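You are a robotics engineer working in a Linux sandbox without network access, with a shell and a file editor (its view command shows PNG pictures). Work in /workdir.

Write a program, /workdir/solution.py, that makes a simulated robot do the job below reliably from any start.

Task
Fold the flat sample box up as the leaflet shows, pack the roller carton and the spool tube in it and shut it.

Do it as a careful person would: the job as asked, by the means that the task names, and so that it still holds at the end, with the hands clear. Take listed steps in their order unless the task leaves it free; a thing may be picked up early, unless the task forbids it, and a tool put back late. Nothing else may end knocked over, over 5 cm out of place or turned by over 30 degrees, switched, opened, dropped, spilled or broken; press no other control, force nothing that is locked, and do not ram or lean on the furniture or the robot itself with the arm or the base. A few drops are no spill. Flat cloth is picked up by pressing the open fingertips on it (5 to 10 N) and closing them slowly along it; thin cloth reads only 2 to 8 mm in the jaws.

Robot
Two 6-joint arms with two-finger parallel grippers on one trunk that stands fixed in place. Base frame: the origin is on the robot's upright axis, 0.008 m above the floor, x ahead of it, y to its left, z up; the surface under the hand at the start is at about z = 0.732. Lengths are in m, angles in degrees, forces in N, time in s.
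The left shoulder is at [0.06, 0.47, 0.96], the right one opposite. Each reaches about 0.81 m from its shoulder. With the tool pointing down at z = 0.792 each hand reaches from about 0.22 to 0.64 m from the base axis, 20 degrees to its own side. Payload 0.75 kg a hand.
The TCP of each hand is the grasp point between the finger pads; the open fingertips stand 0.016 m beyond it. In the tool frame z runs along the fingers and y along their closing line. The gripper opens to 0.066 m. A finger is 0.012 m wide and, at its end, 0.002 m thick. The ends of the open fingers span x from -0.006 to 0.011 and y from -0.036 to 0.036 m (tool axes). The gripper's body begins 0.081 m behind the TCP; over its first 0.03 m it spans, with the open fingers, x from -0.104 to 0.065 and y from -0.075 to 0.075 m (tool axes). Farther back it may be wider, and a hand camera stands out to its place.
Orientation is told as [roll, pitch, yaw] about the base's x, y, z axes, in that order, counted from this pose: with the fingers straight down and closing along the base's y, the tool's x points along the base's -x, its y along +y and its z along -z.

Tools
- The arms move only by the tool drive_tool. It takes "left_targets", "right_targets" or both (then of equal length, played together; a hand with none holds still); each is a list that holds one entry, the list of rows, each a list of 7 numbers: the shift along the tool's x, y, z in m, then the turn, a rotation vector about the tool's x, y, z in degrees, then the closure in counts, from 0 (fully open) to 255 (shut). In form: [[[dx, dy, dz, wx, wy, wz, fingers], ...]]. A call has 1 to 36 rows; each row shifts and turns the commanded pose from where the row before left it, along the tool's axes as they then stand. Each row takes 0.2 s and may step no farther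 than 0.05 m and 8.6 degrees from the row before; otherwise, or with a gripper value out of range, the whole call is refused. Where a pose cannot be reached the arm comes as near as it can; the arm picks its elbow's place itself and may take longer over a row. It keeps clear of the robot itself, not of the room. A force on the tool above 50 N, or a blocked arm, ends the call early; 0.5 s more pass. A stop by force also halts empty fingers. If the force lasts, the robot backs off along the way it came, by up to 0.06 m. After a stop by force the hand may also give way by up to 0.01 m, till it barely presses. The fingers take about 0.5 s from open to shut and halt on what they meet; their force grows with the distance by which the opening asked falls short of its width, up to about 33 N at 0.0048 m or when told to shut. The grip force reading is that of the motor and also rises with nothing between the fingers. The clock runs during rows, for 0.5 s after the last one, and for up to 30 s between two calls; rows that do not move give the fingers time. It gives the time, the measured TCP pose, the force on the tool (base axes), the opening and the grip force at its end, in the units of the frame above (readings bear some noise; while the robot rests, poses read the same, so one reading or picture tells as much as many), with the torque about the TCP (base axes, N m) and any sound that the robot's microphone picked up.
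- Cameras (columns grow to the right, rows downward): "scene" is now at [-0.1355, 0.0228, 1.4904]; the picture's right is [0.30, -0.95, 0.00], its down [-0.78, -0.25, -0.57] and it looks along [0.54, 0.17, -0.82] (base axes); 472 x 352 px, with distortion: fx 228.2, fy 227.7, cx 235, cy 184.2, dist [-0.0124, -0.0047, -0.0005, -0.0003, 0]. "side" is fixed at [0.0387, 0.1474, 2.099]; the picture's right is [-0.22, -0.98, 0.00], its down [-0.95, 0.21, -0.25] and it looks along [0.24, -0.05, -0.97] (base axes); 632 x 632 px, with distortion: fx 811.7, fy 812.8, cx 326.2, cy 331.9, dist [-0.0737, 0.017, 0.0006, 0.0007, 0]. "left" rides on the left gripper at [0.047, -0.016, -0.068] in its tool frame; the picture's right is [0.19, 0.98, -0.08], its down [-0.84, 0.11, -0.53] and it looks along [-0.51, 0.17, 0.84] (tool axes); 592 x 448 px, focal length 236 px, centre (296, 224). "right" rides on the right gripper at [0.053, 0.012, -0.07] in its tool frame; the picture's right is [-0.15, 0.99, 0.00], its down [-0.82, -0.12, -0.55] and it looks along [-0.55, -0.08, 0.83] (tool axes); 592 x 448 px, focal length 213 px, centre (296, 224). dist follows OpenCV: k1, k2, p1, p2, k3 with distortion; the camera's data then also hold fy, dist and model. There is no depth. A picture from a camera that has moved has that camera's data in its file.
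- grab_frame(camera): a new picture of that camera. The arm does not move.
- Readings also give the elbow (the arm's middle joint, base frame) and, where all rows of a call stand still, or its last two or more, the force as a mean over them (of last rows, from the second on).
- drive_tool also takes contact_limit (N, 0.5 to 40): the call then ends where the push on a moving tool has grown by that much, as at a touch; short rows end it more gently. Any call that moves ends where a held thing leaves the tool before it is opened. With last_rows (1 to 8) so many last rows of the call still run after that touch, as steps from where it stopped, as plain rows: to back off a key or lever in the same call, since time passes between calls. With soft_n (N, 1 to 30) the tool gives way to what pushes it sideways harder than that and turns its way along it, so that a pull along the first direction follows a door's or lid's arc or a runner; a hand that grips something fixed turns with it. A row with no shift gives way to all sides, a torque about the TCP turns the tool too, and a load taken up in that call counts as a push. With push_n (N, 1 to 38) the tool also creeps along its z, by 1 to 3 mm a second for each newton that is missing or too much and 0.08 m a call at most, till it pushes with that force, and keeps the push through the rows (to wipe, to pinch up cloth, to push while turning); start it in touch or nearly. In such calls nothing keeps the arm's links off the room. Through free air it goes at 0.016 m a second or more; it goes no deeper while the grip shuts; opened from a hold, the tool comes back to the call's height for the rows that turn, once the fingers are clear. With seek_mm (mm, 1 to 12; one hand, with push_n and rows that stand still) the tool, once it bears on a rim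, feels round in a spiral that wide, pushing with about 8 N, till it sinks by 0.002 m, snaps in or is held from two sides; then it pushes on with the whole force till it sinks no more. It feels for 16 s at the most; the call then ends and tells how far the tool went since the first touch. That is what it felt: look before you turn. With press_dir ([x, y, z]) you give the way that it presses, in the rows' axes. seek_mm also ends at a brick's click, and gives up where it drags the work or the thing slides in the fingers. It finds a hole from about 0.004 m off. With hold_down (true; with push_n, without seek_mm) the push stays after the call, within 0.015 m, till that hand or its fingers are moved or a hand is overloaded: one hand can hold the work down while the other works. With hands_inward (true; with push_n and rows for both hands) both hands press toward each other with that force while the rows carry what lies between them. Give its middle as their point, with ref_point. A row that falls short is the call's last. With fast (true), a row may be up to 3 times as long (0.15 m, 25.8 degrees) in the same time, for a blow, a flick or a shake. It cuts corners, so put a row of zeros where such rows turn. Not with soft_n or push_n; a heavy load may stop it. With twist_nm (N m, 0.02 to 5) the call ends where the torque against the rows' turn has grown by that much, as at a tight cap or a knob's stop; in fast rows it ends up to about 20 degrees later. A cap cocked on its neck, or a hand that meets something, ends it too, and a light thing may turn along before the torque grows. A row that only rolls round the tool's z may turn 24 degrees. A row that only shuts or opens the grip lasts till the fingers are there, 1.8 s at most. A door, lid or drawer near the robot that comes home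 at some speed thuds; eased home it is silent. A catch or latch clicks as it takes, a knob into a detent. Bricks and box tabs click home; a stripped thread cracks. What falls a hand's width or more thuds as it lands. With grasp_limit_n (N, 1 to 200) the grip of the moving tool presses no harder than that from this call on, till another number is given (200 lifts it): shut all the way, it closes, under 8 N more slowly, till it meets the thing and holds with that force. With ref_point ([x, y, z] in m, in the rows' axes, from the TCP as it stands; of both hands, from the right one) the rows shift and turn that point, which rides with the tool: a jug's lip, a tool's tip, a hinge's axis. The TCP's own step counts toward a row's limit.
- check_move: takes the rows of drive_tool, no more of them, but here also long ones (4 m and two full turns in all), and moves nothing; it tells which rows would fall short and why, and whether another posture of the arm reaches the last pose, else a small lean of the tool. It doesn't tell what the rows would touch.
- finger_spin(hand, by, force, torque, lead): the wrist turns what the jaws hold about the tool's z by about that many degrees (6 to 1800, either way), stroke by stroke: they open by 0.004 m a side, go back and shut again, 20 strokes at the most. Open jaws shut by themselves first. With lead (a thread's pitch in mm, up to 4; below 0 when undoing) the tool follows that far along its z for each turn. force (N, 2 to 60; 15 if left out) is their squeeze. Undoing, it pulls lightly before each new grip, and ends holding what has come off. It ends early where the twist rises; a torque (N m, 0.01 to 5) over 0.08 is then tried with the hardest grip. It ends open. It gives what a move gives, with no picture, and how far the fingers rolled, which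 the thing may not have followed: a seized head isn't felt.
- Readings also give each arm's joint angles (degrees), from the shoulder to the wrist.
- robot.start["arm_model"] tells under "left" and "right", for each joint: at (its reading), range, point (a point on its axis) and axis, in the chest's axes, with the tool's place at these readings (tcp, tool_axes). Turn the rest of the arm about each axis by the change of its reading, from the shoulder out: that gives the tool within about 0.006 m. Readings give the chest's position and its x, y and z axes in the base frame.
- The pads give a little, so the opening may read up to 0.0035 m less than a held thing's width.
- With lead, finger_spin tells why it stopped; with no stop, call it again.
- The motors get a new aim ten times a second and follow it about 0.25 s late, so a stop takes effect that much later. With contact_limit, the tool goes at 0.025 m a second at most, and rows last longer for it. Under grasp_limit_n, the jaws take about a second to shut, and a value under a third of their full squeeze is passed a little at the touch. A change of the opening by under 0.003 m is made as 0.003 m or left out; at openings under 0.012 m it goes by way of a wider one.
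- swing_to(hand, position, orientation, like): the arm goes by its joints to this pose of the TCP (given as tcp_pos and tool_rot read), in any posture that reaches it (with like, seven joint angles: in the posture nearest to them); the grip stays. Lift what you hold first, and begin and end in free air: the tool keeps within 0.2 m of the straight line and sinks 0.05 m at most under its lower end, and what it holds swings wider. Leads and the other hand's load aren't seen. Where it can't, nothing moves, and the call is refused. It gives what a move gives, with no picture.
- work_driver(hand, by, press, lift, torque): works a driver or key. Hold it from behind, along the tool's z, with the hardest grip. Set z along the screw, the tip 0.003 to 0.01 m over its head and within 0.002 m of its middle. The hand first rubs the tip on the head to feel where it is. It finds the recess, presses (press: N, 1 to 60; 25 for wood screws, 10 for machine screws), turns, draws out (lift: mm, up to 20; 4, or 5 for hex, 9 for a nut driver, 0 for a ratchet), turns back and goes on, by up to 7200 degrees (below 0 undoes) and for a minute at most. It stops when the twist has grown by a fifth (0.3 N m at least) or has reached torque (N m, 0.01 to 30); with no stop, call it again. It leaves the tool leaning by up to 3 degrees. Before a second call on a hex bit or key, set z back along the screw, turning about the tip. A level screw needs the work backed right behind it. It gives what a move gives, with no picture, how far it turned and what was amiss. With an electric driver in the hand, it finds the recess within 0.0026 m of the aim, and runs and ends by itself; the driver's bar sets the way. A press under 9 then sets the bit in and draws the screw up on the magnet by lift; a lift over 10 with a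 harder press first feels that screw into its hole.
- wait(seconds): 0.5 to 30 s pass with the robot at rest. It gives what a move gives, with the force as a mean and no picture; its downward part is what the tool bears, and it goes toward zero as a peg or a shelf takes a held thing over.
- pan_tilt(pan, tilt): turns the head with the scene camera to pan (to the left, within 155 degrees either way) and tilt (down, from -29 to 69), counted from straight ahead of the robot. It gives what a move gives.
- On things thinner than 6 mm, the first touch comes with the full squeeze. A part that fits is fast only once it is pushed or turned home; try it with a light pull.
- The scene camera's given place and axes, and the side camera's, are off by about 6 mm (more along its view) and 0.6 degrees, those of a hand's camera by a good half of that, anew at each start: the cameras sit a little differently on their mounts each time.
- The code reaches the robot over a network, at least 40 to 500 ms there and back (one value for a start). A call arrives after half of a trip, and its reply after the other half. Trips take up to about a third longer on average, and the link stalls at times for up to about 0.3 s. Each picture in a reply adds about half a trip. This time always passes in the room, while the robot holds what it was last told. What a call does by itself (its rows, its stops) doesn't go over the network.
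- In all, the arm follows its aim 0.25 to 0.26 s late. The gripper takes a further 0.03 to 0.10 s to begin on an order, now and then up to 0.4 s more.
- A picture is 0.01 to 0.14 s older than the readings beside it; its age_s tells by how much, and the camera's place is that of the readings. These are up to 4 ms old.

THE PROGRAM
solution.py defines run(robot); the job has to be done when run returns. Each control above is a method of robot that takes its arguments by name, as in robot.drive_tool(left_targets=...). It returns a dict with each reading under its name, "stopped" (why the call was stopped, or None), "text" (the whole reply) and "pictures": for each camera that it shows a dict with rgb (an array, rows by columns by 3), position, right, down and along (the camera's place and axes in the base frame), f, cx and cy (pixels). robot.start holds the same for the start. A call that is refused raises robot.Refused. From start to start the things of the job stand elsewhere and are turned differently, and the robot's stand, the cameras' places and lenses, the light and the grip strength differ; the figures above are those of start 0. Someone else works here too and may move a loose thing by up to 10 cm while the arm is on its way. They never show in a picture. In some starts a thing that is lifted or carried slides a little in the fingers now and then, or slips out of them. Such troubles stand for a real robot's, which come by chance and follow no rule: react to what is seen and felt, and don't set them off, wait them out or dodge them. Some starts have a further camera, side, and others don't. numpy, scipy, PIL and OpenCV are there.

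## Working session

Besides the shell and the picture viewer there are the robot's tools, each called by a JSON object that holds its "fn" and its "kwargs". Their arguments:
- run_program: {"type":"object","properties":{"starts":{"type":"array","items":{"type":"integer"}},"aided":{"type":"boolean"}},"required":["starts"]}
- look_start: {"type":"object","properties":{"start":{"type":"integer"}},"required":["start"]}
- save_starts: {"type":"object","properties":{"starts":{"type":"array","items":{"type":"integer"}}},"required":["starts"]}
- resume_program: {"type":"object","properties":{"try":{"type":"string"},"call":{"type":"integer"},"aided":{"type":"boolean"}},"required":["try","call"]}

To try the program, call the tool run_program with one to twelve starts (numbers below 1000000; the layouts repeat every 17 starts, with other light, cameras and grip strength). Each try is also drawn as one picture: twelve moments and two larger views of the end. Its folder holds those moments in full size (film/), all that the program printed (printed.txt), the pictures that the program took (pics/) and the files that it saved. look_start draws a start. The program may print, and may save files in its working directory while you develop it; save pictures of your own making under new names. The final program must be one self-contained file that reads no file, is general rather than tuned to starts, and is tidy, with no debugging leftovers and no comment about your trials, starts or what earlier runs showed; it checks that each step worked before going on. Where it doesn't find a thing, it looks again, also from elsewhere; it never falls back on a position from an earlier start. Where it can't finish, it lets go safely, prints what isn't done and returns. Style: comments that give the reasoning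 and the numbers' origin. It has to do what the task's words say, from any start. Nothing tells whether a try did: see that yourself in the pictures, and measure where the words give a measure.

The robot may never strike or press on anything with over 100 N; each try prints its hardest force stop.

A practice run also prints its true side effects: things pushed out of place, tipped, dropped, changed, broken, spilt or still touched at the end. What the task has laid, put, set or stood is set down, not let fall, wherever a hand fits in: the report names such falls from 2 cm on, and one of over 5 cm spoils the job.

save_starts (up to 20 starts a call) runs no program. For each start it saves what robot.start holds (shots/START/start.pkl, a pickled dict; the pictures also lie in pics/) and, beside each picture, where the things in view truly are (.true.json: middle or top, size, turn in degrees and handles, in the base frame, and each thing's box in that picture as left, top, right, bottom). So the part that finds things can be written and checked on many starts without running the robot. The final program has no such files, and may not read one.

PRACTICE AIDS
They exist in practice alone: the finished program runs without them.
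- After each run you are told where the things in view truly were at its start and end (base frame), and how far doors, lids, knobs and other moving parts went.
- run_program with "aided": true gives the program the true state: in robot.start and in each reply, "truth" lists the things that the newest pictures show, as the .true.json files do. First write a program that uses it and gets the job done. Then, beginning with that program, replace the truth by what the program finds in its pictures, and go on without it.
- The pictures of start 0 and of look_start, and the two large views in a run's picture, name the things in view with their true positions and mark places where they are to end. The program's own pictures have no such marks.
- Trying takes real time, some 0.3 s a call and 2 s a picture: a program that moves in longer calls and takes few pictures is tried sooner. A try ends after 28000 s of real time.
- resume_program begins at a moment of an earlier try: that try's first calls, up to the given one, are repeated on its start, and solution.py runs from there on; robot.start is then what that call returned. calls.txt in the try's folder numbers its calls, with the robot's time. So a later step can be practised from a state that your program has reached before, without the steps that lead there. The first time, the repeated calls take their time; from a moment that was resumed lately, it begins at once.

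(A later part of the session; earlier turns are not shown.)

```bash
cd /workdir && cat src/d_plan.py src/g_pack.py
```

```text
# ---------------------------------------------------------------- keeping clear

def other(hand):
    return HANDS[hand == "left"]


def wires(corners, step=0.02):
    """Points along all edges of a convex body and across its faces."""
    pairs = {tuple(sorted(p)) for s in ConvexHull(corners).simplices for p in itertools.combinations(s, 2)}
    lines = [np.linspace(corners[a], corners[b], 2 + int(np.linalg.norm(corners[a] - corners[b]) / step))
             for a, b in pairs]
    return np.unique(np.vstack(lines).round(5), axis=0)


@functools.lru_cache(None)
def hand_shape(opening_mm):
    """The parts' planes, where each part's planes begin, and points on the hand above its tips."""
    parts = hand_parts(opening_mm * MM)
    planes = [solid(p) for p in parts]
    points = np.vstack([wires(p, 0.03) for p in parts])
    return np.vstack(planes), np.cumsum([0] + [len(p) for p in planes[:-1]]), points[points[:, 2] < -0.01]


def hand_points(pose):
    return pose.tip + hand_shape(4 * round(pose.opening / (4 * MM)))[2] @ pose.axes.T


def from_hand(pose, points):
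    """How far these points are from each part of the hand; the first four are the fingers."""
    planes, firsts, _ = hand_shape(4 * round(pose.opening / (4 * MM)))
    return np.maximum.reduceat(planes[:, :3] @ ((points - pose.tip) @ pose.axes).T + planes[:, 3:], firsts)


def from_solid(planes, points):
    return (points @ planes[:, :3].T + planes[:, 3]).max(1)


def card_samples():
    x, y = np.mgrid[-130:131:13, -295:176:13].reshape(2, -1) * MM
    panel = np.r_[panel_at(x, y), EDGE_PANEL[::3]]
    points = np.r_[np.c_[x, y, 0 * x], EDGE_POINT[::3]]
    return {name: points[panel == i] for i, name in enumerate(NAMES)}


CARD_POINTS = card_samples()
CARD_PANEL = np.repeat(range(len(NAMES)), [len(CARD_POINTS[name]) for name in NAMES])


def card_points(frames):
    return np.vstack([CARD_POINTS[name] @ frames[name][0].T + frames[name][1] for name in NAMES])


# Out of the other hand's way and of the head camera's view of the bench.
PARKED = {"left": Pose([0.28, 0.46, 0.98], DOWN, OPEN), "right": Pose([0.2, -0.3, 0.98], rz(30 * DEG) @ DOWN, OPEN)}


class Planner(Rig):
    """Chooses among ways of doing a step the one with the most room all round."""

    def __init__(self, robot):
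        super().__init__(robot)
        self.obstacles, self.busy = {}, "left"

    def place(self):
        """The box's x, y and yaw."""
        return self.est.x[self.est.at["place"]]

    def bench(self):
        return self.est.box_pose()[0][2] - CARD / 2

    def margins(self, hand, pose, frames, touched, partners):
        """The room left at a pose, in mm or degrees, the cheap checks first."""
        q = self.est.joints_for(hand, pose.tip, pose.axes, 1)
        wrist = pose.tip - (WRIST_TO_TCP + TIP) * pose.axes[:, 2]
        beyond = np.linalg.norm(wrist - SHOULDER[hand]) - UPPER_ARM - FOREARM
        yield "reach", 2 * (81 - q[1] / DEG) if beyond < 0 else -beyond / MM - 10
        # A nearly straight wrist would need fast rolls of the forearm.
        yield "wrist", min(172 - abs(q[3]) / DEG, 172 - abs(q[5]) / DEG, q[4] / DEG - 10, 124 - q[4] / DEG)
        points = hand_points(pose)
        forearm = np.linspace(wrist, forward(hand, q)[3][2], 7)
        yield "bench", 2 * (points[:, 2].min() - self.bench()) / MM
        # The robot halts of itself 20 mm short of its own body.
        yield "deck", 2 * (min(from_solid(DECK, points).min(), from_solid(DECK, forearm).min() - 0.04) / MM - 20)
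        for name, planes in self.obstacles.items():
            if name not in touched:
                yield name, min(from_solid(planes, points).min(), from_solid(planes, forearm).min() - 0.045) / MM
        for partner in partners:
            its_forearm = np.linspace(*forward(other(hand), inverse(other(hand), partner.tip, partner.axes))[3][2:4], 7)
            yield "other hand", min(from_hand(partner, points).min(), from_hand(pose, hand_points(partner)).min(),
                                    from_hand(partner, forearm).min() - 0.04,
                                    from_hand(pose, its_forearm).min() - 0.04) / MM - 15
        gaps = from_hand(pose, card_points(frames))
        gaps[:4, np.isin(CARD_PANEL, [i for i, name in enumerate(NAMES) if name in touched])] = np.inf
        yield "card", 2 * (gaps.min() - CARD / 2) / MM

    def risk(self, hand, path, touched=(), partners=(), limit=np.inf):
        """Of a path of (pose, frames): 1 where a margin is used up, 0.1 where 18 are left."""
        joints = np.array([inverse(hand, pose.tip, pose.axes) for pose, _ in path])
        if len(path) > 1 and abs(np.diff(joints, axis=0)).max() > 100 * DEG:
            return np.inf
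        worst = {}
        for pose, frames in path[-1:] + path[:-1]:
            for name, margin in self.margins(hand, pose, frames, touched, partners):
                worst[name] = max(worst.get(name, 0), math.exp(min(-margin / 8, 20)))
                if sum(worst.values()) > limit:
                    return np.inf
        return sum(worst.values())

    def safest(self, options, path_of, touched, partners, dislike, limit):
        """The option, a tuple that begins with the hand, whose path runs the least risk; and that risk."""
        best = None
        dislike = dislike or (lambda *option: 0)
        for option in sorted(options, key=lambda o: dislike(*o)):
            extra = dislike(*option)
            if extra >= limit:
                break
            cost = extra + self.risk(option[0], path_of(*option), touched, partners, limit - extra)
            if cost < limit:
                best, limit = option, cost
        return best, limit

    def choose(self, what, options, path_of, touched=(), partners=(), dislike=None, limit=2.5):
        best, _ = self.safest(options, path_of, touched, partners, dislike, limit)
        if best is None:
            raise Cramped("there is no room to " + what)
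        return best

    def travel(self, hand, goal, touched=()):
        """Through free air by the joints, over what is in the way or round it."""
        if self.arms[hand].lost:
            self.swing(hand, self.aim(hand).but(0.02 * EZ))
        start, frames = self.aim(hand).but(), self.est.frames()
        goal = goal.but(opening=start.opening if goal.opening is None else goal.opening)

        def way(up, back, fineness):
            stops = [start] + [p.but(up * EZ + back * unit((SHOULDER[hand] - p.tip) * [0.3, 1, 0]))
                               for p in (start, goal) if up or back] + [goal]
            joints = [self.est.joints_for(hand, p.tip, p.axes) for p in stops]
            poses = []
            for a, b, qa, qb in zip(stops, stops[1:], joints, joints[1:]):
                speeds = np.array([jacobian(hand, q) @ (qb - qa) for q in np.linspace(qa, qb, 4)])
                count = 1 + int(fineness * max(np.linalg.norm(speeds[:, :3], axis=1).max() / 0.035,
                                               np.linalg.norm(speeds[:, 3:], axis=1).max() / (6.5 * DEG),
                                               abs(qb - qa).max() / (12 * DEG)))
                poses += [Pose(*self.est.hand_pose(hand, qa + k * (qb - qa)), a.toward(b, k).opening)
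                          for k in np.arange(1, count + 1) / count]
            return poses
        _, up, back = self.choose(
            "move the " + hand + " hand", itertools.product([hand], (0, 0.04, 0.09, 0.15), (0, 0.08, 0.16)),
            lambda _, up, back: [(p, frames) for p in way(up, back, 0.7)], touched, [self.aim(other(hand))],
            lambda _, up, back: 0.5 * (up + back), 6)
        self.drive({hand: way(up, back, 1) + [goal] * 2})

    def park(self, hand):
        if self.aim(hand).push.any():
            self.withdraw(hand, 0.07)
        if np.linalg.norm(self.aim(hand).tip - PARKED[hand].tip) > 0.01:
            self.travel(hand, PARKED[hand])

    def take_turn(self, hand):
        self.park(other(hand))
        self.busy = hand

    def withdraw(self, hand, distance=0.05, opening=None):
        """Opens the fingers, if an opening is given, and draws them back along themselves."""
        pose = self.aim(hand).but(opening=opening)
        self.move(0.06, grasp_limit_n=HARD, **{hand: [pose] * 3 + [pose.but(-distance * pose.axes[:, 2])]})


# ---------------------------------------------------------------- packing and shutting

def outside(frames, panel, x, y):
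    """A point (mm, as on the flat blank) of a panel's outer face, and the way out from it."""
    R, t = frames[panel]
    return t + R @ [x * MM, y * MM, -CARD / 2], -R[:, 2]


def spanning(first, second, flip, roll):
    """The pose with one fingertip on each of two faces. The fingers point as far down as they
    can, and are then rolled about the line between their tips."""
    closing = unit(second[0] - first[0])
    along = rot(roll * DEG * closing) @ unit(closing * closing[2] - EZ)
    # A finger's end is 10 mm wide, so one corner touches before its middle does.
    a, b = (p + n * 5 * MM * abs(n @ np.cross(closing, along)) for p, n in (first, second))
    closing = unit(b - a)
    axes = aimed(along - closing * (along @ closing), flip * closing)
    return Pose((a + b) / 2 - 3.4 * MM * axes[:, 0], axes, np.linalg.norm(b - a))


class Job(Folder):

    def carry(self, name, goals, height, lift):
        """Takes an item across its width and sets it down at the best of these places."""
        width = ITEMS[name][1]

        def pose(flip, lean, tilt, along, place, level, opening=min(width + 0.024, OPEN)):
            above = 6 + 5 * abs(math.sin(lean * DEG)) + opening / MM / 3 * abs(math.sin(tilt * DEG))
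            return on_panel((rz(place[2]), np.array([*place[:2], level])), (along, 0, above),
                            rx(tilt * DEG) @ ry(lean * DEG) @ aimed(-EZ, flip * EY), opening)

        def path(grip, goal):
            ends = pose(*grip, *self.items[name]), pose(*grip, goal, height, width + 0.01)
            return [ends[0], *(ends[0].toward(ends[1], k).but(lift * EZ) for k in np.linspace(0, 1, 4)), ends[1]]

        def awkward(flip, lean, tilt, along):
            return abs(lean) / 200 + abs(tilt) * width + abs(along) / 100
        for _ in range(4):
            frames, planned = self.est.frames(), self.items[name][0]
            grips = {h: sorted((self.risk(h, [(pose(*g, *self.items[name]), frames)], (name, "bottom"), (), 2.5) + awkward(*g), g)
                               for g in itertools.product(FLIPS, (0, -15, 15, -30, 30, -37, 37, -45, 45), (0, -12, 12, -22, 22), (0, -22, 22)))
                     for h in HANDS}
            ways = [(h, g, k, turn) for h in HANDS for cost, g in grips[h][:20] if cost < 2.5
                    for k in range(len(goals)) for turn in (0, math.pi)]
            hand, grip, k, turn = self.choose(
                "carry the " + name, ways, lambda _, g, k, turn: [(p, frames) for p in path(g, goals[k] + [0, 0, turn])],
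                (name, "bottom"), dislike=lambda _, g, k, turn: awkward(*g) + k / 40)
            self.take_turn(hand)
            self.travel(hand, pose(*grip, *self.items[name]).but(-0.09 * pose(*grip, *self.items[name]).axes[:, 2]))
            if self.still_there(name, hand, planned):
                self.move(0.06, rest=2, **{hand: pose(*grip, *self.items[name]).but(0.028 * EZ)})
                if self.still_there(name, hand, planned):
                    break
        else:
            raise Stuck("the " + name + " is not where it was")
        first, *rest = path(grip, goals[k] + [0, 0, turn])
        self.move(0.04, rest=1, **{hand: [first.but(0.024 * EZ), first]})
        # Light card, so a light grip: 8 N carries it with a wide margin.
        self.move(0.05, rest=8, grasp_limit_n=8, **{hand: first.but(opening=SHUT)})
        try:
            for leg, speed in ((rest[:1], 0.05), (rest[1:-1], 0.1), (rest[-1:], 0.05)):
                if abs(self.est.opening[hand] - width) > 0.007:
                    raise Stuck("the " + name + " is not in the fingers")
                self.move(speed, rest=1, go_on=0, **{hand: [p.but(opening=SHUT) for p in leg]})
        finally:
            self.put_item(name, np.array([*self.tip(hand)[:2], goals[k][2]]))
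        self.withdraw(hand, lift + 0.01, width + 0.01)

    def still_there(self, name, hand, planned):
        """Looks at an item from close by; if it has gone, seeks it."""
        if not self.find_item(name, self.view(hand)):
            self.park(hand)
            self.locate(name)
            return False
        change = self.items[name][0] - planned
        change[2] = wrap(2 * change[2]) / 2
        self.put_item(name, planned + change)
        return (abs(change) < [0.02, 0.02, 15 * DEG]).all()

    def set_aside(self, name, zone):
        """Puts an item on a free spot of the bench, outside this outline and in easy reach."""
        edge, place = rim(item_corners(name)[[0, 2, 6, 4]], 6, 0)[0], self.items[name][0]
        spots = np.mgrid[0.26:0.7:0.02, -0.1:0.6:0.02, 0:math.pi:30 * DEG].reshape(3, -1).T
        points = np.array([placed(edge, spot, self.bench()) for spot in spots])
        second, = set(ITEMS) - {name}
        reach = np.linalg.norm(spots[:, :2] - SHOULDER["left"][:2], axis=1)
        room = np.min([clearance(zone, points), clearance(placed(item_corners(second), *self.items[second]), points),
                       -self.off_bench(points).max(1), points[..., 0].min(1) - 0.2, reach - 0.2,
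                       [from_solid(self.obstacles["leaflet"], p).min() - 0.04 for p in points]], 0)
        cost = 10 * np.maximum(0.05 - room, 0) + np.linalg.norm(spots[:, :2] - place[:2], axis=1) + 1.5 * np.maximum(reach - 0.55, 0)
        order = np.argsort(cost)
        self.carry(name, spots[np.r_[order[:16], order[16:256:8]]], self.bench(), 0.032)
        self.locate(name)

    def make_room(self):
        """Moves the items out of the way that the blank will take."""
        self.choose_station()
        # The hand that raises the front needs 50 mm of clear bench before the inner wall's edge.
        needed = np.r_[EDGE_POINT, brick((-40, 40), (225,), (0,))]
        zone = np.vstack([placed(EDGE_POINT, self.place(), 0)] + [placed(needed, self.station(x), 0) for x in (NEAR, FAR)])
        for name in ITEMS:
            if clearance(zone, placed(rim(item_corners(name)[[0, 2, 6, 4]], 6, 0)[0], *self.items[name])) < 0.015:
                self.set_aside(name, zone)

    def first_side(self):
        self.calibrate("right", [(0.32, 15, 0), (0.24, 30, 60)])
        for hand, s in (("right", 1), ("left", -1)):
            self.calibrate(hand, [(0.2, 30, 90 * s), (0.21, 45, -30 * s), (0.21, 15, 150 * s)])
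        self.raise_side(2)

    def second_side(self):
        """The blank now lies where the rest is done, so the arms' errors are taken there too."""
        for hand in (self.busy, other(self.busy)):
            s = 1 if hand == "right" else -1
            self.calibrate(hand, [(0.2, 0, -30 * s), (0.2, 15, 90 * s)])
        self.raise_side(1)

    def pack(self, name, y):
        """Lays an item across the box, clear of where the wings and the flap will come down."""
        def packed():
            middle, axes = self.est.box_pose()
            corners = (placed(item_corners(name), *self.items[name]) - middle) @ axes
            return (abs(corners[:, :2] - [0, -2 * MM]) < [0.073, 0.059]).all() and abs(corners[:, 1].mean() - y * MM) < 0.014
        for _ in range(3):
            middle, axes = self.est.box_pose()
            if not packed():
                try:
                    self.carry(name, [np.array([*(middle + y * MM * axes[:, 1])[:2], self.place()[2]])], self.bench() + CARD, 0.064)
                except Cramped:
                    self.set_aside(name, card_points(self.est.frames()))
            self.inspect(self.busy, 0)
            if not self.find_item(name, self.view(self.busy)):
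                self.locate(name)
            if packed():
                return
        raise Stuck("the " + name + " does not lie flat in the box")

    def on_wing(self, s, flip, roll, back, lid, wing, squeeze=0):
        """One fingertip on the lid and the other on a wing, near its free edge."""
        frames = self.shape(back=back, lid=lid, **{"wing+": wing, "wing-": wing})
        pose = spanning(outside(frames, "lid", s * (56 - wing / 4), -222),
                        outside(frames, "wing+" if s > 0 else "wing-", s * 111, -222), flip, s * roll)
        return pose.but(push=frames["bottom"][0] @ [-s * squeeze, 0, 0] + 2.5 * frames["lid"][0][:, 2]), frames

    def tuck_wings(self):
        """The wings meet the sides when the lid is at 44 degrees, and pass inside them only
        while both are pushed past square. The two hands' pushes cancel, so the box stays put."""
        goal = np.array([MIDWAY, 0, -18 * DEG])
        _, hold, _ = self.take_side(["side-"], ["left"], goal, places=(20,), height=38, back=90, lid=44)
        self.slide("left", goal)
        self.move(0.05, left=hold(90).but(push=press(15)))

        def rise(flip, last_roll):
            back, lid = self.est.angle("back"), self.est.angle("lid")
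            stages = [(back, lid)] + [(max(b, back), max(l, lid)) for b, l in ((60, 12), (75, 15), (88, 18), (90, 32), (90, 44))]
            return [self.on_wing(1, flip, np.interp(b + l, (45, 90, 134), (72, 58, last_roll)), b, l, 45) for b, l in stages]
        touched = ("lid", "wing+", "wing-")
        _, *far = self.choose("raise the lid", itertools.product(["right"], FLIPS, (35, 45)),
                              lambda _, *way: rise(*way) + [self.on_wing(1, *way, 90, 62, 100)], touched)
        start = rise(*far)[0][0]
        self.travel("right", start.but(-0.025 * start.axes[:, 2]), touched)
        self.look(*HANDS)
        path = [pose for pose, _ in rise(*far)]
        self.est.expect("back", 90, 2)
        self.est.expect("lid", 42, 3)
        self.move(0.05, right=path)
        self.withdraw("left", 0.07, 0.024)
        _, *near = self.choose("reach the near wing", itertools.product(["left"], FLIPS, (5, -5, 15)),
                               lambda _, *way: [self.on_wing(-1, *way, 90, *s) for s in ((43, 45), (34, 100), (62, 100))],
                               touched, self.on_wing(1, *far, 90, 62, 100)[:1])
        start = self.on_wing(-1, *near, 90, 43, 45)[0]
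        self.travel("left", start.but(-0.04 * start.axes[:, 2]))
        self.look(*HANDS)

        def together(*stages):
            self.move(0.03, rest=1, right=[self.on_wing(1, *far, 90, *s)[0] for s in stages],
                      left=[self.on_wing(-1, *near, 90, *s)[0] for s in stages])
        together((43, 45), (39, 65, 1), (34, 85, 4), (34, 103, 6), (46, 103, 6), (56, 103, 6))
        if min(self.tip(hand)[2] - self.aim(hand).tip[2] for hand in HANDS) > 0.007:
            raise Stuck("a wing sits on a side")
        together((62, 98, 5), (62, 70))
        for crease, angle in (("lid", 62), ("wing+", 87), ("wing-", 87)):
            self.est.expect(crease, angle, 3)
        self.withdraw("left")

    def tuck_flap(self):
        """One finger lowers the lid while the other holds the flap past square. The right hand
        takes that push from behind the back wall."""
        def shape(lid, flap):
            return self.shape(back=90, lid=lid, flap=flap)

        def on_flap(flip, roll, lid, flap, squeeze=0, depth=26):
            frames = shape(lid, flap)
            pose = spanning(outside(frames, "lid", 0, -215), outside(frames, "flap", 0, -260.3 - depth), flip, roll)
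            return pose.but(push=frames["bottom"][0] @ [0, -squeeze, -3 - 3 * (lid > 70)])

        def on_top(flip, roll, lid, newtons):
            """The second finger comes down on the front wall, so the lid ends flush with that."""
            frames = shape(lid, 90)
            return spanning(outside(frames, "lid", 0, -235), outside(frames, "lid", 0, -268), flip, roll).but(push=press(newtons))

        def behind(flip, roll, newtons=0):
            frames = self.shape(back=90)
            return spanning(outside(frames, "back", -28, -108), outside(frames, "back", 28, -108),
                            flip, roll).but(push=newtons * frames["bottom"][0][:, 1])
        lid = self.est.angle("lid")
        _, *way = self.choose("tuck the flap in", itertools.product(["left"], FLIPS, (0, -15, 15, -30, 30)),
                              lambda _, *way: [(on_flap(*way, *s), shape(*s)) for s in ((lid, 50), (77, 103))], NAMES,
                              [self.aim("right")], lambda _, flip, roll: abs(roll) / 200)
        self.travel("left", on_flap(*way, lid, 50).but(0.03 * EZ))
        self.look("left")
        self.require(back=80, lid=54)
        lid = max(self.est.angle("lid"), 62)
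        self.move(0.04, left=on_flap(*way, lid, 50))
        self.withdraw("right")
        _, *prop = self.choose("back the box", itertools.product(["right"], FLIPS, (50, 40, 60)),
                               lambda _, *prop: [(behind(*prop), self.shape(back=90))], NAMES, [self.aim("left")])
        self.travel("right", behind(*prop).but(-0.03 * behind(*prop).axes[:, 2]))
        self.look(*HANDS)
        self.move(0.04, right=behind(*prop))
        stages = [(lid, 80, 4), (lid + 1, 103, 7), (70, 103, 7), (77, 101, 7)]
        self.move(0.03, left=[on_flap(*way, *s) for s in stages], right=[behind(*prop, s[2] + 3) for s in stages])
        self.move(0.03, left=[on_flap(*way, 79, 70, 0, 12), on_flap(*way, 80, 0, 0, 12)], right=behind(*prop, 2))
        self.move(0.03, rest=25, left=[on_top(*way, *s) for s in ((82, 4), (86, 6), (90, 8), (90, 16))],
                  right=[behind(*prop, newtons) for newtons in (2, 3, 5, 10)])
        self.est.expect("lid", 90, 6)
        self.est.expect("flap", 87, 6)
        self.withdraw("right")
        self.withdraw("left")

    def shut(self):
        for name in ITEMS:
            self.obstacles.pop(name, None)       # they lie below the rim, and go where the box goes
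        if self.est.angle("back") < 75 or self.est.angle("lid") < 54:
            self.tuck_wings()
        self.tuck_flap()
        self.take_turn("left")
        self.inspect("left", 40)
        self.require(back=82, lid=84, flap=55)

    def let_go(self):
        """Sets down an item that is in the fingers, frees both hands and draws them back."""
        for hand in HANDS:
            pose = Pose(*self.est.hand_pose(hand), self.aim(hand).opening)
            if np.linalg.norm(pose.tip - PARKED[hand].tip) < 0.03:
                continue
            if pose.opening == SHUT and any(np.linalg.norm(pose.tip[:2] - place[:2]) < 0.02 for place, _ in self.items.values()):
                with contextlib.suppress(Stuck):
                    self.move(0.03, contact_limit=8, **{hand: pose.but((self.bench() + 0.009 - pose.tip[2]) * EZ)})
            with contextlib.suppress(Stuck):
                self.withdraw(hand, 0.07, min(self.est.opening[hand] + 0.024, OPEN))
            self.swing(hand, self.aim(hand).but(max(self.bench() + 0.16 - self.aim(hand).tip[2], 0.02) * EZ))
            self.swing(hand, PARKED[hand])
        for crease in CREASES:
            if self.est.angle(crease) > 5:
                self.est.expect(crease, self.est.angle(crease), 8)

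    def steps(self):
        return [("find the things on the bench", self.survey),
                ("clear the room that the blank needs", self.make_room),
                ("fold up the first side", self.first_side),
                ("fold up the second side", self.second_side),
                ("fold in the back ears", lambda: self.fold_ears("back")),
                ("fold in the front ears", lambda: self.fold_ears("front")),
                ("fold up the front wall", self.raise_front),
                ("roll the front wall over into its slots", self.lock_front),
                ("fold up the back wall", self.raise_back),
                ("fold in the wings and the flap", self.fold_wings),
                ("pack the roller carton", lambda: self.pack("roller carton", 14)),
                ("pack the spool tube", lambda: self.pack("spool tube", -39)),
                ("shut the lid", self.shut)]

    def attempt(self, step, tries=4):
        """Does a step. After a mishap it lets go, looks at how things stand and tries again.
        Gives the last mishap if the step is still not done."""
        mishap = None
        for _ in range(tries):
            try:
                if mishap and self.bench_edges is not None:
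                    self.inspect(self.busy)
                return step()
            except (Stuck, self.robot.Refused) as why:
                mishap = str(why)
                with contextlib.suppress(self.robot.Refused):
                    self.let_go()
        return mishap


def run(robot):
    job = Job(robot)
    steps = job.steps()
    for number, (_, step) in enumerate(steps):
        if mishap := job.attempt(step):
            print(f"Stopped: {mishap}. Not done: {'; '.join(name for name, _ in steps[number:])}.")
            return
    job.let_go()
    print("The box is folded, packed and shut.")
```

```bash
cd /workdir && cat src/e_look.py dev/dbg.py dev/full.py mk.sh o.sh sum.py show.py
```

```text
# ---------------------------------------------------------------- finding things

ITEMS = {"spool tube": np.array([120, 24, 22]) * MM, "roller carton": np.array([90, 46, 20]) * MM}
# The leaflet is an A3 sheet that leans back on an easel: its corners from the middle of its foot.
LEAFLET = np.array([[0, -210, 0], [0, 210, 0], [135, 210, 265], [135, -210, 265]]) * MM


def placed(points, place, height):
    """Points of a thing that stands at place = (x, y, yaw)."""
    return points @ rz(place[2]).T + [place[0], place[1], height]


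def item_corners(name):
    return brick((-500, 500), (-500, 500), (0, 1000)) * ITEMS[name]


def rim(corners, count, width):
    """Pairs of points to the inside and the outside of a rectangle's edges."""
    share = (np.arange(count)[:, None] + 0.5) / count
    edges = [(a + share * (b - a), unit(corners.mean(0) - (a + b) / 2)) for a, b in zip(corners, np.roll(corners, -1, 0))]
    return [np.vstack([p + side * width * inward for p, inward in edges]) for side in (1, -1)]


def clearance(zone, points):
    """How far the nearest of each set of points stays outside the hull of the zone's points."""
    edges = ConvexHull(zone[:, :2]).equations
    return (points[..., :2] @ edges[:, :2].T + edges[:, 2]).max(-1).min(-1)


def climb(score, x, steps, halvings):
    """Compass search for the highest score."""
    x, best = np.array(x, float), score(x)
    for k in range(halvings):
        for _ in range(12):
            before = best
            for step in np.diag(steps) / 2 ** k:
                for trial in (x + step, x - step):
                    if (value := score(trial)) > best:
                        x, best = trial, value
                        break
            if best == before:
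                break
    return x, best


class View:
    """The rays of a picture that the robot does not hide, on a grid of every so many pixels."""

    def __init__(self, pic, solids, step):
        self.pic, self.step = pic, step
        grid = np.stack(np.meshgrid(*(np.arange(0, n, step) for n in pic.size)), -1)
        rays = pic.rays(grid.reshape(-1, 2))
        self.free = np.isinf(solid_hits(solids, pic.eye, rays)).reshape(grid.shape[:2])
        self.uv, self.rays = grid[self.free], rays[self.free.ravel()]

    def of(self, image):
        return image[self.uv[:, 1], self.uv[:, 0]]

    def at(self, image, points):
        """The image's values where these points are seen, nan where the robot hides them."""
        u, v = np.moveaxis(np.clip(self.pic.project(points) + 0.5, 0, self.pic.size - 1).astype(int), -1, 0)
        return np.where(self.free[v // self.step, u // self.step], image[v, u], np.nan)

    def on_level(self, height):
        return self.pic.eye + self.rays * ((height - self.pic.eye[2]) / np.minimum(self.rays[:, 2:], -1e-6))

    def find_outline(self, image, outline, height, turns):
        """The place within the arms' reach at which an outline is highest in this image against
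        its surroundings, and that contrast (1 at most). outline(width) gives the point pairs."""
        def contrast(xy, turn, pairs):
            inner, outer = (self.at(image, placed(p, (0, 0, turn), height) + np.c_[xy, 0 * xy[:, 0]][:, None]) for p in pairs)
            return np.nan_to_num(np.clip(inner - outer, -1, 1), nan=0.3).mean(1)
        grid, wide = np.mgrid[0.18:0.85:0.016, -0.5:0.6:0.016].reshape(2, -1).T, outline(0.014)
        coarse = [contrast(grid, turn * DEG, wide) for turn in turns]
        found = []
        for k in np.argsort([-c.max() for c in coarse])[:4]:
            place = [*grid[coarse[k].argmax()], turns[k] * DEG]
            fine = [np.vstack(p) for p in zip(*map(outline, (0.003, 0.006, 0.012)))]
            found.append(climb(lambda p: contrast(np.array([p[:2]]), p[2], fine)[0], place, [0.008, 0.008, 4 * DEG], 4))
        return max(found, key=lambda f: f[1])


def card_outline(est, pic, width):
    """Point pairs across the box's outline as it is now folded, from the middle of its bottom."""
    frames = est.frames()
    which, on_card = est.visible_edges(pic, frames, [], np.arange(0, len(EDGE_PANEL), 7))
    p, _, across = est.outline(pic, frames, which[~on_card])
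    axes, middle = frames["bottom"]
    return [(p + side * width * across - middle) @ axes for side in (-1, 1)]


def bench_outline(view, blank, beside_blank, height):
    """The edges of what is in view of the bench's top, found by the colour beside the blank."""
    pic = view.pic
    uv = pic.project(beside_blank[solid_hits([(DECK, 0.01)], pic.eye, beside_blank - pic.eye) > 1])
    warmth, light = (np.median(sample(image, uv)) for image in (pic.warmth, pic.light))
    like = (abs(cv2.blur(pic.warmth, (3, 3)) - warmth) < 0.05) & (abs(pic.light - light) < 0.4)
    cells = np.mgrid[0.1:1:0.01, -0.7:0.7:0.01, height:height:1j][..., 0].transpose(1, 2, 0)
    top = cv2.morphologyEx(np.uint8(view.at(like, cells) == 1), cv2.MORPH_OPEN, np.ones((4, 4)))
    top[clearance(blank, cells[:, :, None]) < 0] = 1
    # The items and the arms cut the top into patches with gaps of less than 0.1 m.
    patches = cv2.connectedComponents(cv2.dilate(top, np.ones((9, 9))))[1] * top
    points = cells[patches == np.bincount(patches[top > 0]).argmax(), :2]
    # Where it runs into the deck's shadow, it is taken to go on under the deck.
    return ConvexHull(np.r_[points, points[abs(points[:, 0] - 0.25) < 0.025] - [0.08, 0]]).equations


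class Surveyor(Planner):
    """Keeps track of where the box, the two items, the leaflet and the bench are."""

    def __init__(self, robot):
        super().__init__(robot)
        self.items, self.bench_edges = {}, None

    def off_bench(self, points):
        return (points[..., :2] @ self.bench_edges[:, :2].T + self.bench_edges[:, 2]).max(-1)

    def view(self, camera):
        pic = self.picture(camera)
        return View(pic, self.est.robot_solids(camera), 4 if camera in HANDS else 2)

    def put_item(self, name, place):
        middle, axes = self.est.box_pose()
        height = self.bench() + CARD * (panel_at(*((place[:2] - middle[:2]) @ axes[:2, :2])) == 0)
        self.items[name] = (place, height)
        self.obstacles[name] = solid(placed(item_corners(name), place, height))

    def find_item(self, name, view):
        """Lays the item's silhouette on its colour and its white label. Tells whether it fits."""
        pic, height = view.pic, self.bench()
        ground = view.on_level(height + 0.01)
        on_card = np.isfinite(card_hits(self.est.frames(), pic.eye, view.rays).min(0))
        on_bench = (self.off_bench(ground) < -0.015) & np.isinf(solid_hits([(self.obstacles["leaflet"], 0.01)], pic.eye, view.rays))
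        if (on_bench & ~on_card).sum() < 50:
            return False
        warmth, light = view.of(pic.warmth), view.of(pic.light)
        yellow = view.of(np.log((pic.rgb[..., 1] + 4) / (pic.rgb[..., 2] + 4)))
        warmth, light, yellow = (v - np.median(v[on_bench & ~on_card]) for v in (warmth, light, yellow))
        card = [np.median(v[on_card]) if on_card.sum() > 50 else usual for v, usual in ((warmth, 0.27), (yellow, 0.3))]
        colours = {"spool tube": warmth < (-0.13 if pic.camera in HANDS else -0.07), "roller carton": yellow > card[1] + 0.14}
        label = (light > (0.3 if pic.camera in HANDS else 0.15)) & (warmth < card[0] - 0.08)
        votes = np.select([colours[name], sum(colours.values()) > 0, label | (warmth > 0.15) & ~on_card], [1, -0.7, 0.6], -0.7)
        votes[~on_bench & (warmth > 0.1)] = 0                  # there is a yellow stripe on the floor
        seeds = ground[colours[name] & on_bench, :2]
        if len(seeds) < 4:
            return False
        seed = max(seeds[::1 + len(seeds) // 100], key=lambda s: (np.linalg.norm(seeds - s, axis=1) < 0.04).sum())
        near = np.linalg.norm(ground[:, :2] - seed, axis=1) < 0.15
        rays, votes, planes = view.rays[near], votes[near], solid(item_corners(name))

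        def covered(place):
            R = rz(place[2])
            return np.isfinite(solid_hits([(planes, 0)], (pic.eye - [*place[:2], height]) @ R, rays @ R))
        starts = [[*placed(np.array([along, 0, 0]), (*seed, turn), 0)[:2], turn]
                  for turn in np.arange(0, 180, 15) * DEG for along in (-0.04, 0, 0.04)]
        starts.sort(key=lambda place: -votes[covered(place)].sum())
        place, score = max((climb(lambda p: votes[covered(p)].sum(), s, [0.012, 0.012, 12 * DEG], 5) for s in starts[:4]),
                           key=lambda found: found[1])
        whole = cv2.contourArea(cv2.convexHull(np.float32(pic.project(placed(item_corners(name), place, height))))) / view.step ** 2
        self.last = (score / max(covered(place).sum(), 1), covered(place).sum() / whole)
        fits = covered(place).sum() > 0.5 * whole and score > 0.4 * covered(place).sum()
        if fits:
            self.put_item(name, place)
        return fits

    def find_box(self, view, turns):
        """Seeks the box, folded as it is, all over the bench in a fixed camera's picture."""
        est, i = self.est, self.est.at["place"]
        place, contrast = view.find_outline(view.pic.warmth / 0.15, functools.partial(card_outline, est, view.pic),
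                                            est.box_pose()[0][2], turns)
        if contrast > 0.42:
            est.reset(i, place, [0.012, 0.012, 3 * DEG])
        return contrast > 0.42

    def match_silhouettes(self, views, creases):
        """Finds the box's place and these creases' angles roughly, however wrong they were."""
        est, votes = self.est, []
        for view in views:
            vote = 2 * view.of(est.card_mask(view.pic)) - 1
            vote[(self.off_bench(view.on_level(self.bench())) > 0) & (vote > 0)] = 0.1       # the floor is brown too
            vote[np.isfinite(solid_hits([(s, 0.004) for s in self.obstacles.values()], view.pic.eye, view.rays))] = 0
            near = np.linalg.norm(np.cross(unit(view.rays), est.box_pose()[0] - view.pic.eye), axis=1) < 0.38
            keep = np.flatnonzero(near & (vote != 0))[::3]
            votes.append((view.pic.eye, view.rays[keep], vote[keep]))
        i = np.array([*est.at["place"], *(est.at[c] for c in creases)])
        before, steps = est.x[i], np.array([0.016, 0.016] + [6 * DEG] * (1 + len(creases)))

        def score(x):
            est.x[i] = x
            frames = est.frames()
            return (sum(v[np.isfinite(card_hits(frames, eye, rays).min(0))].sum() for eye, rays, v in votes)
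                    - 2 * np.log1p(((x - before) / steps) ** 2).sum())
        x, best = climb(score, before, steps, 3)
        for k in range(3, len(x)):
            x = max([x] + [np.r_[x[:k], a * DEG, x[k + 1:]] for a in range(0, 111, 10)], key=score)
        x, best = climb(score, x, steps / 2, 3)
        if best > score(before) + 25:
            est.reset(i, x, np.maximum(np.sqrt(est.P[i, i]), steps / 3))

    def try_fit(self, views):
        """Fits the edges in the pictures; takes that back unless most of them agree."""
        est = self.est
        before, agree, total = (est.x.copy(), est.P.copy()), 0, 0
        for view in views:
            share, count = est.fit(view.pic)
            agree, total = agree + share * count, total + count
        self.last = agree / max(total, 1)
        if agree <= 0.6 * total:
            est.x, est.P = before
        return agree > 0.6 * total

    def look(self, *cameras):
        """A last correction from close by. Such a picture may show too little of the box to
        fit it, so the head camera has the say on whether the box is still there."""
        before = self.est.box_pose()[0]
        views = [self.view(camera) for camera in cameras]
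        self.est.loosen_box()
        seen = self.try_fit(views) or self.try_fit([self.view("scene")])
        if not seen or np.linalg.norm(self.est.box_pose()[0] - before) > 0.015:
            raise Stuck("the box is not where it was")

    def viewpoint(self, hand, target, distance, lean, heading, spin):
        """The pose that has the target in the half of the hand's picture that the fingers leave free."""
        away = math.atan2(*(target - SHOULDER[hand])[1::-1]) + heading * DEG
        axes = rz(away) @ ry(-lean * DEG) @ rz(spin * DEG - away) @ DOWN
        sight = axes[:, 2]
        axes = axes @ ry(12 * DEG)
        return Pose(target - distance * sight - axes @ self.est.mount[hand][0], axes, OPEN)

    def go_and_view(self, hand, target, distance=0.29, lean=15, spin=None):
        """Takes the hand's camera to where it sees the target about as asked."""
        def pose(_, farther, *way):
            return self.viewpoint(hand, target, distance + farther, *way)

        def dislike(_, farther, its_lean, heading, its_spin):
            turn = abs(math.sin(its_spin * DEG)) if spin is None else abs(wrap((its_spin - spin) * DEG))
            return 2 * farther + abs(its_lean - lean) / 150 + abs(heading) / 400 + 0.2 * turn + 0.08 * np.linalg.norm(
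                rotvec(self.aim(hand).axes.T @ rz(its_spin * DEG) @ DOWN))
        self.travel(hand, pose(*self.choose(
            "look from above", itertools.product([hand], (0, 0.06), (0, 15, 30, 45, 55), (0, -40, 40), range(0, 360, 30)),
            lambda *way: [(pose(*way), self.est.frames())], (), [self.aim(other(hand))], dislike)))
        return self.view(hand)

    def inspect(self, hand, y=-20):
        """Finds the box and its crease angles anew, from above this place on its middle line."""
        est = self.est
        unsure = [c for c in CREASES if est.doubt(c) > 5]
        for lean in (15, 0, 35):
            middle, axes = est.box_pose()
            views = [self.go_and_view(hand, middle + axes @ [0, y * MM, 0.02], lean=lean), self.view("scene")]
            before = (est.x.copy(), est.P.copy())
            est.loosen_box()
            self.match_silhouettes(views, unsure)
            if self.try_fit(views):
                return
            est.x, est.P = before
            self.find_box(views[1], est.x[est.at["box"][5]] / DEG + np.arange(-42, 43, 6))
            unsure = [c for c in CREASES if c in unsure or est.angle(c) > 5]
        raise Stuck("the box cannot be made out")

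    def calibrate(self, hand, ways):
        """Looks at the flat blank from several sides, which tells the arm's errors."""
        self.take_turn(hand)
        fingers_seen = False
        for way in ways:
            middle, axes = self.est.box_pose()
            view = self.go_and_view(hand, middle + axes[:, 1] * (0.04 if hand == "left" else -0.07), *way)
            fingers_seen = fingers_seen or self.est.fit_fingers(view.pic)
            if not self.try_fit([self.view("scene")]):
                self.inspect(hand)
            else:
                self.try_fit([view])

    def survey(self):
        """With the hands drawn back, the head camera shows all that is on the bench."""
        for hand in HANDS:
            self.swing(hand, PARKED[hand])
        for pan in (0, -25, 25):
            self.call("pan_tilt", pan=pan, tilt=55)
            self.call("wait", seconds=1)
            view = self.view("scene")
            if self.find_box(view, range(-180, 180, 6)) and self.try_fit([view]):
                break
        else:
            raise Stuck("the flat box is not to be seen")
        view = View(view.pic, self.est.robot_solids("scene"), view.step)
        foot, _ = view.find_outline(view.pic.light / 0.4, functools.partial(rim, LEAFLET, 10), self.bench(), range(-90, 91, 6))
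        self.obstacles["leaflet"] = solid(placed(np.r_[LEAFLET, LEAFLET[:2] + [0.19, 0, 0]], foot, self.bench()))
        beside = placed(card_outline(self.est, view.pic, 0.025)[1], self.place(), self.bench())
        self.bench_edges = bench_outline(view, placed(EDGE_POINT, self.place(), 0), beside, self.bench())
        self.calibrate("left", [(0.32, 15, 0), (0.24, 30, -60), (0.22, 15, 30)])
        for name in ITEMS:
            self.locate(name)

    def locate(self, name):
        """Seeks an item with the head camera, and failing that with a hand's, all over the bench."""
        self.park(self.busy)
        self.take_turn("left")
        if self.find_item(name, self.view("scene")):
            return
        spots = [self.items[name][0][:2]] if name in self.items else []
        for spot in spots + [self.place()[:2], (0.28, 0.22), (0.52, 0.22), (0.4, 0.42), (0.26, 0), (0.58, 0)]:
            if any(self.find_item(name, view()) for view in (
                    lambda: self.go_and_view("left", np.array([*spot, self.bench()])), lambda: self.view("scene"))):
                return
        raise Stuck("the " + name + " is not to be seen")


def overlay(est, pic, text='', scale=1):
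    im = np.clip(255 * (pic.rgb[..., ::-1] / 255) ** 0.75, 0, 255).astype(np.uint8).copy()
    which, agree, on_card = getattr(est, 'agreed', (np.zeros(0, int), [], []))
    uv = pic.project(est.outline(pic, est.frames(), which)[0])
    if pic.camera not in HANDS:
        c = pic.project(est.box_pose()[0] + [0, 0, .03]); r = 0.3 * pic.focal[0] / np.linalg.norm(pic.eye - est.box_pose()[0]); k = 296 / r
        im = cv2.warpAffine(im, np.array([[k, 0, 296 - k * c[0]], [0, k, 224 - k * c[1]]]), (592, 448), flags=cv2.INTER_CUBIC); uv = (uv - c) * k + [296, 224]
    for q, a, c in zip(uv, agree, on_card):
        cv2.circle(im, tuple(np.round(q * 4).astype(int)), 4, ((255, 255, 0) if c else (0, 255, 0)) if a else ((255, 0, 255) if c else (0, 0, 255)), -1, cv2.LINE_AA, 2)
    if pic.camera in HANDS: im = im[::-1, ::-1].copy()
    cv2.putText(im, text, (4, 18), 0, 0.6, (0, 255, 255), 2)
    return im


import pickle, os, sys, traceback
class Dev:
    log = []; calls = 0; out = None; n = 0; keys = None
def say(*a):
    if Dev.out is None: Dev.out = open('out.txt', 'w')
    print(*a, file=Dev.out, flush=True)
def f1(v, k=1): return '[' + ' '.join('%.1f' % (x * k) for x in v) + ']'
SHORT = {'left side': 'side+', 'right side': 'side-', 'left front ear': 'front ear+', 'right front ear': 'front ear-', 'left back ear': 'back ear+', 'right back ear': 'back ear-', 'front wall': 'front', 'wall top': 'top', 'inner wall': 'inner', 'back wall': 'back', 'lid': 'lid', 'lid flap': 'flap', 'left lid wing': 'wing+', 'right lid wing': 'wing-'}
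def true_angles(r): return {SHORT[t['name'][16:]]: t['now'] for t in r.get('truth', []) if 'now' in t}
def truth_line(r):
    b = [t for t in r.get('truth', []) if t['name'] == 'flat sample box']
    a = ' '.join('%s=%.0f' % (k.replace('ront ear', 'e').replace('ack ear', 'e'), v) for k, v in sorted(true_angles(r).items()) if abs(v) >= 1)
    return ('box %s %.0f t%.0f ' % (f1(b[0]['centre'], 1000).replace('.0', ''), (b[0]['yaw'] + 360) % 360 - 180, b[0]['tilt']) if b else '') + a
def short(k): return k.replace('ront ear', 'e').replace('ack ear', 'e')
_call = Rig.call
def dev_call(self, tool, **kw):
    try: r = _call(self, tool, **kw)
    except self.robot.Refused as e:
        Dev.calls += Dev.count_refused; say('REFUSED', tool, str(e)[:200]); raise
    Dev.calls += 1
    Dev.log.append((Dev.calls, tool, {h: (a.command.copy(), a.wanted.copy(), a.way.copy()) for h, a in self.arms.items()}, r, pickle.dumps(dev_pack(self)) if tool == 'grab_frame' else None))
    Dev.truth = {**Dev.truth, **true_angles(r)}
    for t in r.get('truth', []):
        if 'centre' in t: Dev.things[t['name']] = t
    if tool in ('drive_tool', 'swing_to', 'wait'):
        s = '%d %s t%.0f' % (Dev.calls, tool[:2], r['t'])
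        for h in HANDS:
            if h + '_targets' in kw or kw.get('hand') == h:
                o, R = self.est.box_pose()
                s += ' %s b%s e%s F%s w%.1f' % (h[0].upper(), f1((self.tip(h) - o) @ R, 1000), f1((self.tip(h) - self.aim(h).tip) @ R, 1000), f1(r.get(h + '_mean force', r[h + '_force']) @ R), r[h + '_gripper_width'] * 1000)
        ex = {k: v for k, v in r.items() if v and not k.startswith(('left_', 'right_', 'left joints', 'right joints', 'chest', 'head')) and k not in ('t', 'text', 'truth', 'pictures') and not k.startswith('stopped in')}
        tl = truth_line(r)
        ta = {k: round(v) for k, v in true_angles(r).items()}; old = Dev.keys or ('', {}); bx = tl[:tl.find(' ', tl.find(' t') + 1)] if tl.startswith('box') else ''
        ch = ' '.join('%s=%d' % (short(k), v) for k, v in sorted(ta.items()) if abs(v - old[1].get(k, 0)) >= 3)
        num = lambda b: np.array([float(x) for x in re.findall(r'-?\d+', b)])
        if bx and old[0] and (abs(num(bx) - num(old[0])) < [3, 3, 2, 2, 2]).all(): bx = old[0]
        say(s, bx if bx != old[0] else '', ch, ex or ''); Dev.keys = (bx or old[0], {**old[1], **{k: v for k, v in ta.items() if abs(v - old[1].get(k, 0)) >= 3}})
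    return r
Rig.call = dev_call; Dev.truth = {}; Dev.things = {}; Dev.count_refused = 0
_fit = Estimate.fit
def dev_fit(self, pic):
    self.agreed = (np.zeros(0, int), [], [])
    f = _fit(self, pic)
    if Dev.calls:
        b = self.x[self.at['box']]; t = Dev.things.get('flat sample box')
        say('   fit', pic.camera, '%.2f' % f[0], f1(b[:3] - (t['centre'] if t else 0), 1000), '%.1f' % (wrap(b[5] - ((t['yaw'] - 180) * DEG if t else 0)) / DEG),
            ' '.join('%s=%.0f(%.0f)' % (short(c), self.angle(c), v) for c, v in sorted(Dev.truth.items()) if abs(self.angle(c) - v) > 4) if t else
            '| ' + ' '.join('%s=%.0f' % (short(c), self.angle(c)) for c in CREASES if abs(self.angle(c)) > 4))
        cv2.imwrite('o%03d_%s.jpg' % (pic.number, pic.camera), overlay(self, pic, '%d %s %.2f' % (pic.number, pic.camera, f[0])))
    return f
Estimate.fit = dev_fit
_picture = Rig.picture
def dev_picture(self, camera):
    pic = _picture(self, camera); pic.number = Dev.calls
    return pic
Rig.picture = dev_picture
_find_item = Surveyor.find_item
def dev_find_item(self, name, view):
    self.last = (0, 0); ok = _find_item(self, name, view); t = Dev.things.get(name); p = self.items.get(name, [np.zeros(3)])[0]
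    say('  item', Dev.calls, name[:5], view.pic.camera, ok, '%.2f %.2f' % self.last, f1(p[:2] - (t['centre'][:2] if t else 0), 1000), '%.0f' % (wrap(2 * (p[2] - (t['yaw'] * DEG if t else 0))) / 2 / DEG))
    pic = view.pic; im = np.clip(255 * (pic.rgb[..., ::-1] / 255) ** 0.75, 0, 255).astype(np.uint8).copy()
    if name in self.items: cv2.polylines(im, [cv2.convexHull(np.int32(pic.project(placed(item_corners(name), *self.items[name])).clip(-3000, 3000)))], True, (0, 255, 0) if ok else (0, 0, 255))
    im = cv2.resize(im[::-1, ::-1] if pic.camera in HANDS else im, (592, 448)); cv2.putText(im, '%d %s' % (pic.number, name), (4, 18), 0, 0.6, (0, 255, 255), 2)
    cv2.imwrite('o%03d_%s.jpg' % (pic.number, pic.camera), im)
    return ok
Surveyor.find_item = dev_find_item
CLASSES = ('Arm', 'Pose', 'Estimate', 'Job')
def dev_pack(o):
    if type(o).__name__ in CLASSES: return ('@', type(o).__name__, dev_pack({k: v for k, v in o.__dict__.items() if k != 'robot'}))
    if isinstance(o, dict): return {k: dev_pack(v) for k, v in o.items()}
    if isinstance(o, list): return [dev_pack(v) for v in o]
    return o
def dev_unpack(o):
    if isinstance(o, tuple) and len(o) == 3 and isinstance(o[0], str) and o[0] == '@':
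        x = object.__new__(globals()[o[1]]); x.__dict__.update(dev_unpack(o[2])); return x
    if isinstance(o, dict): return {k: dev_unpack(v) for k, v in o.items()}
    if isinstance(o, list): return [dev_unpack(v) for v in o]
    return o
def checkpoint(rig, name):
    r = rig.call('wait', seconds=0.5)
    pickle.dump((np.array(r['left_tcp_pos'] + r['right_tcp_pos'] + [r['t'] / 1000]), Dev.calls, name, dev_pack(rig), Dev.truth, Dev.things), open('/workdir/ck/%s_%d.pkl' % (os.path.basename(os.getcwd()), Dev.calls), 'wb'))
    say('CHECKPOINT', name, os.path.basename(os.getcwd()), Dev.calls, 't%.0f' % r['t'])
def restore(robot):
    import glob
    r = robot.start
    if r['t'] == 0: return Job(robot), 0
    k = np.array(r['left_tcp_pos'] + r['right_tcp_pos'] + [r['t'] / 1000])
    best = min((pickle.load(open(f, 'rb')) for f in sorted(glob.glob('/workdir/ck/*_%s_*.pkl' % os.path.basename(os.getcwd()).split('_')[1]))[::-1]), key=lambda c: np.linalg.norm(c[0] - k))
    rig = dev_unpack(best[3]); rig.robot = robot; Dev.calls = best[1]; Dev.truth, Dev.things = best[4:]; say('restored', best[1], best[2], '%.4f' % np.linalg.norm(best[0] - k))
    return rig, best[2]
def snap(rig, *cams):
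    for c in cams:
        pic = rig.picture(c); rig.est.agreed = (np.zeros(0, int), [], [])
        cv2.imwrite('o%03d_%s.jpg' % (Dev.calls, c), overlay(rig.est, pic, '%d %s' % (Dev.calls, c)))
_choose = Planner.choose
def dev_choose(self, what, options, path_of, touched=(), partner=(), dislike=None, limit=2.5):
    import time; t0 = time.process_time(); options = list(options)
    try: o = _choose(self, what, options, path_of, touched, partner, dislike, limit); bad = None
    except Stuck as e: o = _choose(self, what, options, path_of, touched, partner, dislike, 1e12); bad = e
    m = {}
    for p, f in path_of(*o):
        for n, v in self.margins(o[0], p, f, touched, partner): m[n] = min(m.get(n, 99), v)
    low = ' '.join('%s=%.0f' % nv for nv in m.items() if nv[1] < 15)
    if not what.startswith(('move the', 'look from')) or min(m.values()) < 5: say('  plan', what, *(x if isinstance(x, (str, tuple, dict, type(None))) else '%g' % round(float(x), 3) for x in o), '|', low, '%.0fs' % (time.process_time() - t0))
    if bad: raise bad
    return o
Planner.choose = dev_choose
_let_go = Job.let_go
def dev_let_go(self):
    e = sys.exc_info()
    if e[1]: say('MISHAP', Dev.calls, str(e[1])[:150], '@', '>'.join(f.name for f in traceback.extract_tb(e[2])[1:] if not f.name.startswith(('dev_', '<'))))
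    Dev.mishaps += bool(e[1])
    if Dev.mishaps > Dev.allowed: raise SystemError('mishap')
    _let_go(self)
Job.let_go = dev_let_go; Dev.mishaps = 0; Dev.allowed = 99; Dev.until = 99
def run(robot):
    job, at = restore(robot)
    try:
        for number, (name, step) in list(enumerate(job.steps()))[at:Dev.until]:
            say('STEP', number, name)
            mishap = job.attempt(step)
            if mishap: say('FAILED', mishap); print('FAILED', number); return
            checkpoint(job, number + 1)
        job.let_go(); say('DONE', Dev.mishaps); print('DONE')
    except Exception as e: say('EXC', traceback.format_exc()[-30 if isinstance(e, SystemError) else -700:]); print("EXC")
    finally: pickle.dump(Dev.log, open('log.pkl', 'wb'))
Dev.allowed = 3
#!/bin/bash
cd /workdir; cat src/*.py dev/dbg.py dev/$1.py > solution.py; python3 -m py_compile solution.py
#!/bin/bash
# o.sh [from-call] [to-call] [run]: full lines only within the range, outside it only events
cd /workdir; python3 - "$@" <<'P'
import sys,glob,re
a=sys.argv[1:]; lo=int(a[0]) if a else 10**6; hi=int(a[1]) if len(a)>1 else 10**6
d=sorted(glob.glob('runs/'+(a[2] if len(a)>2 else '')+'*'))[-1]; n=0; buf=''
for l in open(d+'/out.txt'):
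    l=l.rstrip(); m=re.match(r'(\d+) (dr|sw|wa) t\d+',l)
    if m: n=int(m[1])
    if lo<=n<=hi: print(buf,end='\n' if buf else ''); buf=''; print(l[:260]); continue
    if m:
        r=re.sub(r' [LR] b\[.*?\] e\[.*?\] F\[.*?\] w[-\d.]+|box \[.*?\] -?\d+ t\d+','',l[m.end():]).strip()
        if r: buf+=' %d:%s'%(n,r[:170])
    elif l.startswith('   fit'):
        if '(' in l or float(l.split()[2])<.6: buf+=' <'+' '.join(l.split()[1:3]+l.split()[7:])+'>'
    else: print(buf,end='\n' if buf else ''); buf=''; print(l[:200])
print(buf)
P
import sys,glob,re,os
ds=sorted(glob.glob('/workdir/runs/*')); n=int(sys.argv[1]) if len(sys.argv)>1 else 1
for d in ds[-n:]:
    if not os.path.exists(d+'/out.txt'): print(d,'no log'); continue
    print('==',d.split('/')[-1],end=' '); c=0
    for l in open(d+'/out.txt'):
        l=l.rstrip(); m=re.match(r'(\d+) (dr|sw|wa) t\d+',l)
        if m:
            c=int(m[1])
            if '{' in l: print('<%d %s>'%(c,l[l.index('{')+1:][:90]),end=' ')
        elif l.startswith('CHECKPOINT'): print('%s:%s'%(l.split()[1],l.split()[3]),end=' ')
        elif l.startswith('  plan'):
            if re.search(r'=-([3-9]|\d\d)',l.split('|')[-1]): print('\n  ',c,l.strip(),end=' ')
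        elif l.startswith('  item'):
            if 'False' in l: print('\n',l,end=' ')
        elif l.startswith(('STEP','   fit')): pass
        elif l.strip(): print('\n  ',l[:220],end=' ')
    print()
import sys,glob,cv2
from util import sheet
d=sorted(glob.glob('/workdir/runs/'+(sys.argv[1] if len(sys.argv)>1 and sys.argv[1]!='-' else '')+'*'))[-1]
fs=sorted(glob.glob(d+'/o*.jpg'))
if len(sys.argv)>2:
    sel=[]
    for a in sys.argv[2:]:
        lo,hi=(list(map(int,a.split('-')))*2)[:2]; sel+=[f for f in fs if lo<=int(f.split('/o')[-1].split('_')[0])<=hi]
    fs=sel
n=len(fs); print(d,n); sheet([cv2.imread(f) for f in fs],'/workdir/v/a.png',*((n,592) if n<3 else (2,592) if n==4 else (3,480) if n<=9 else (4,400)))
```

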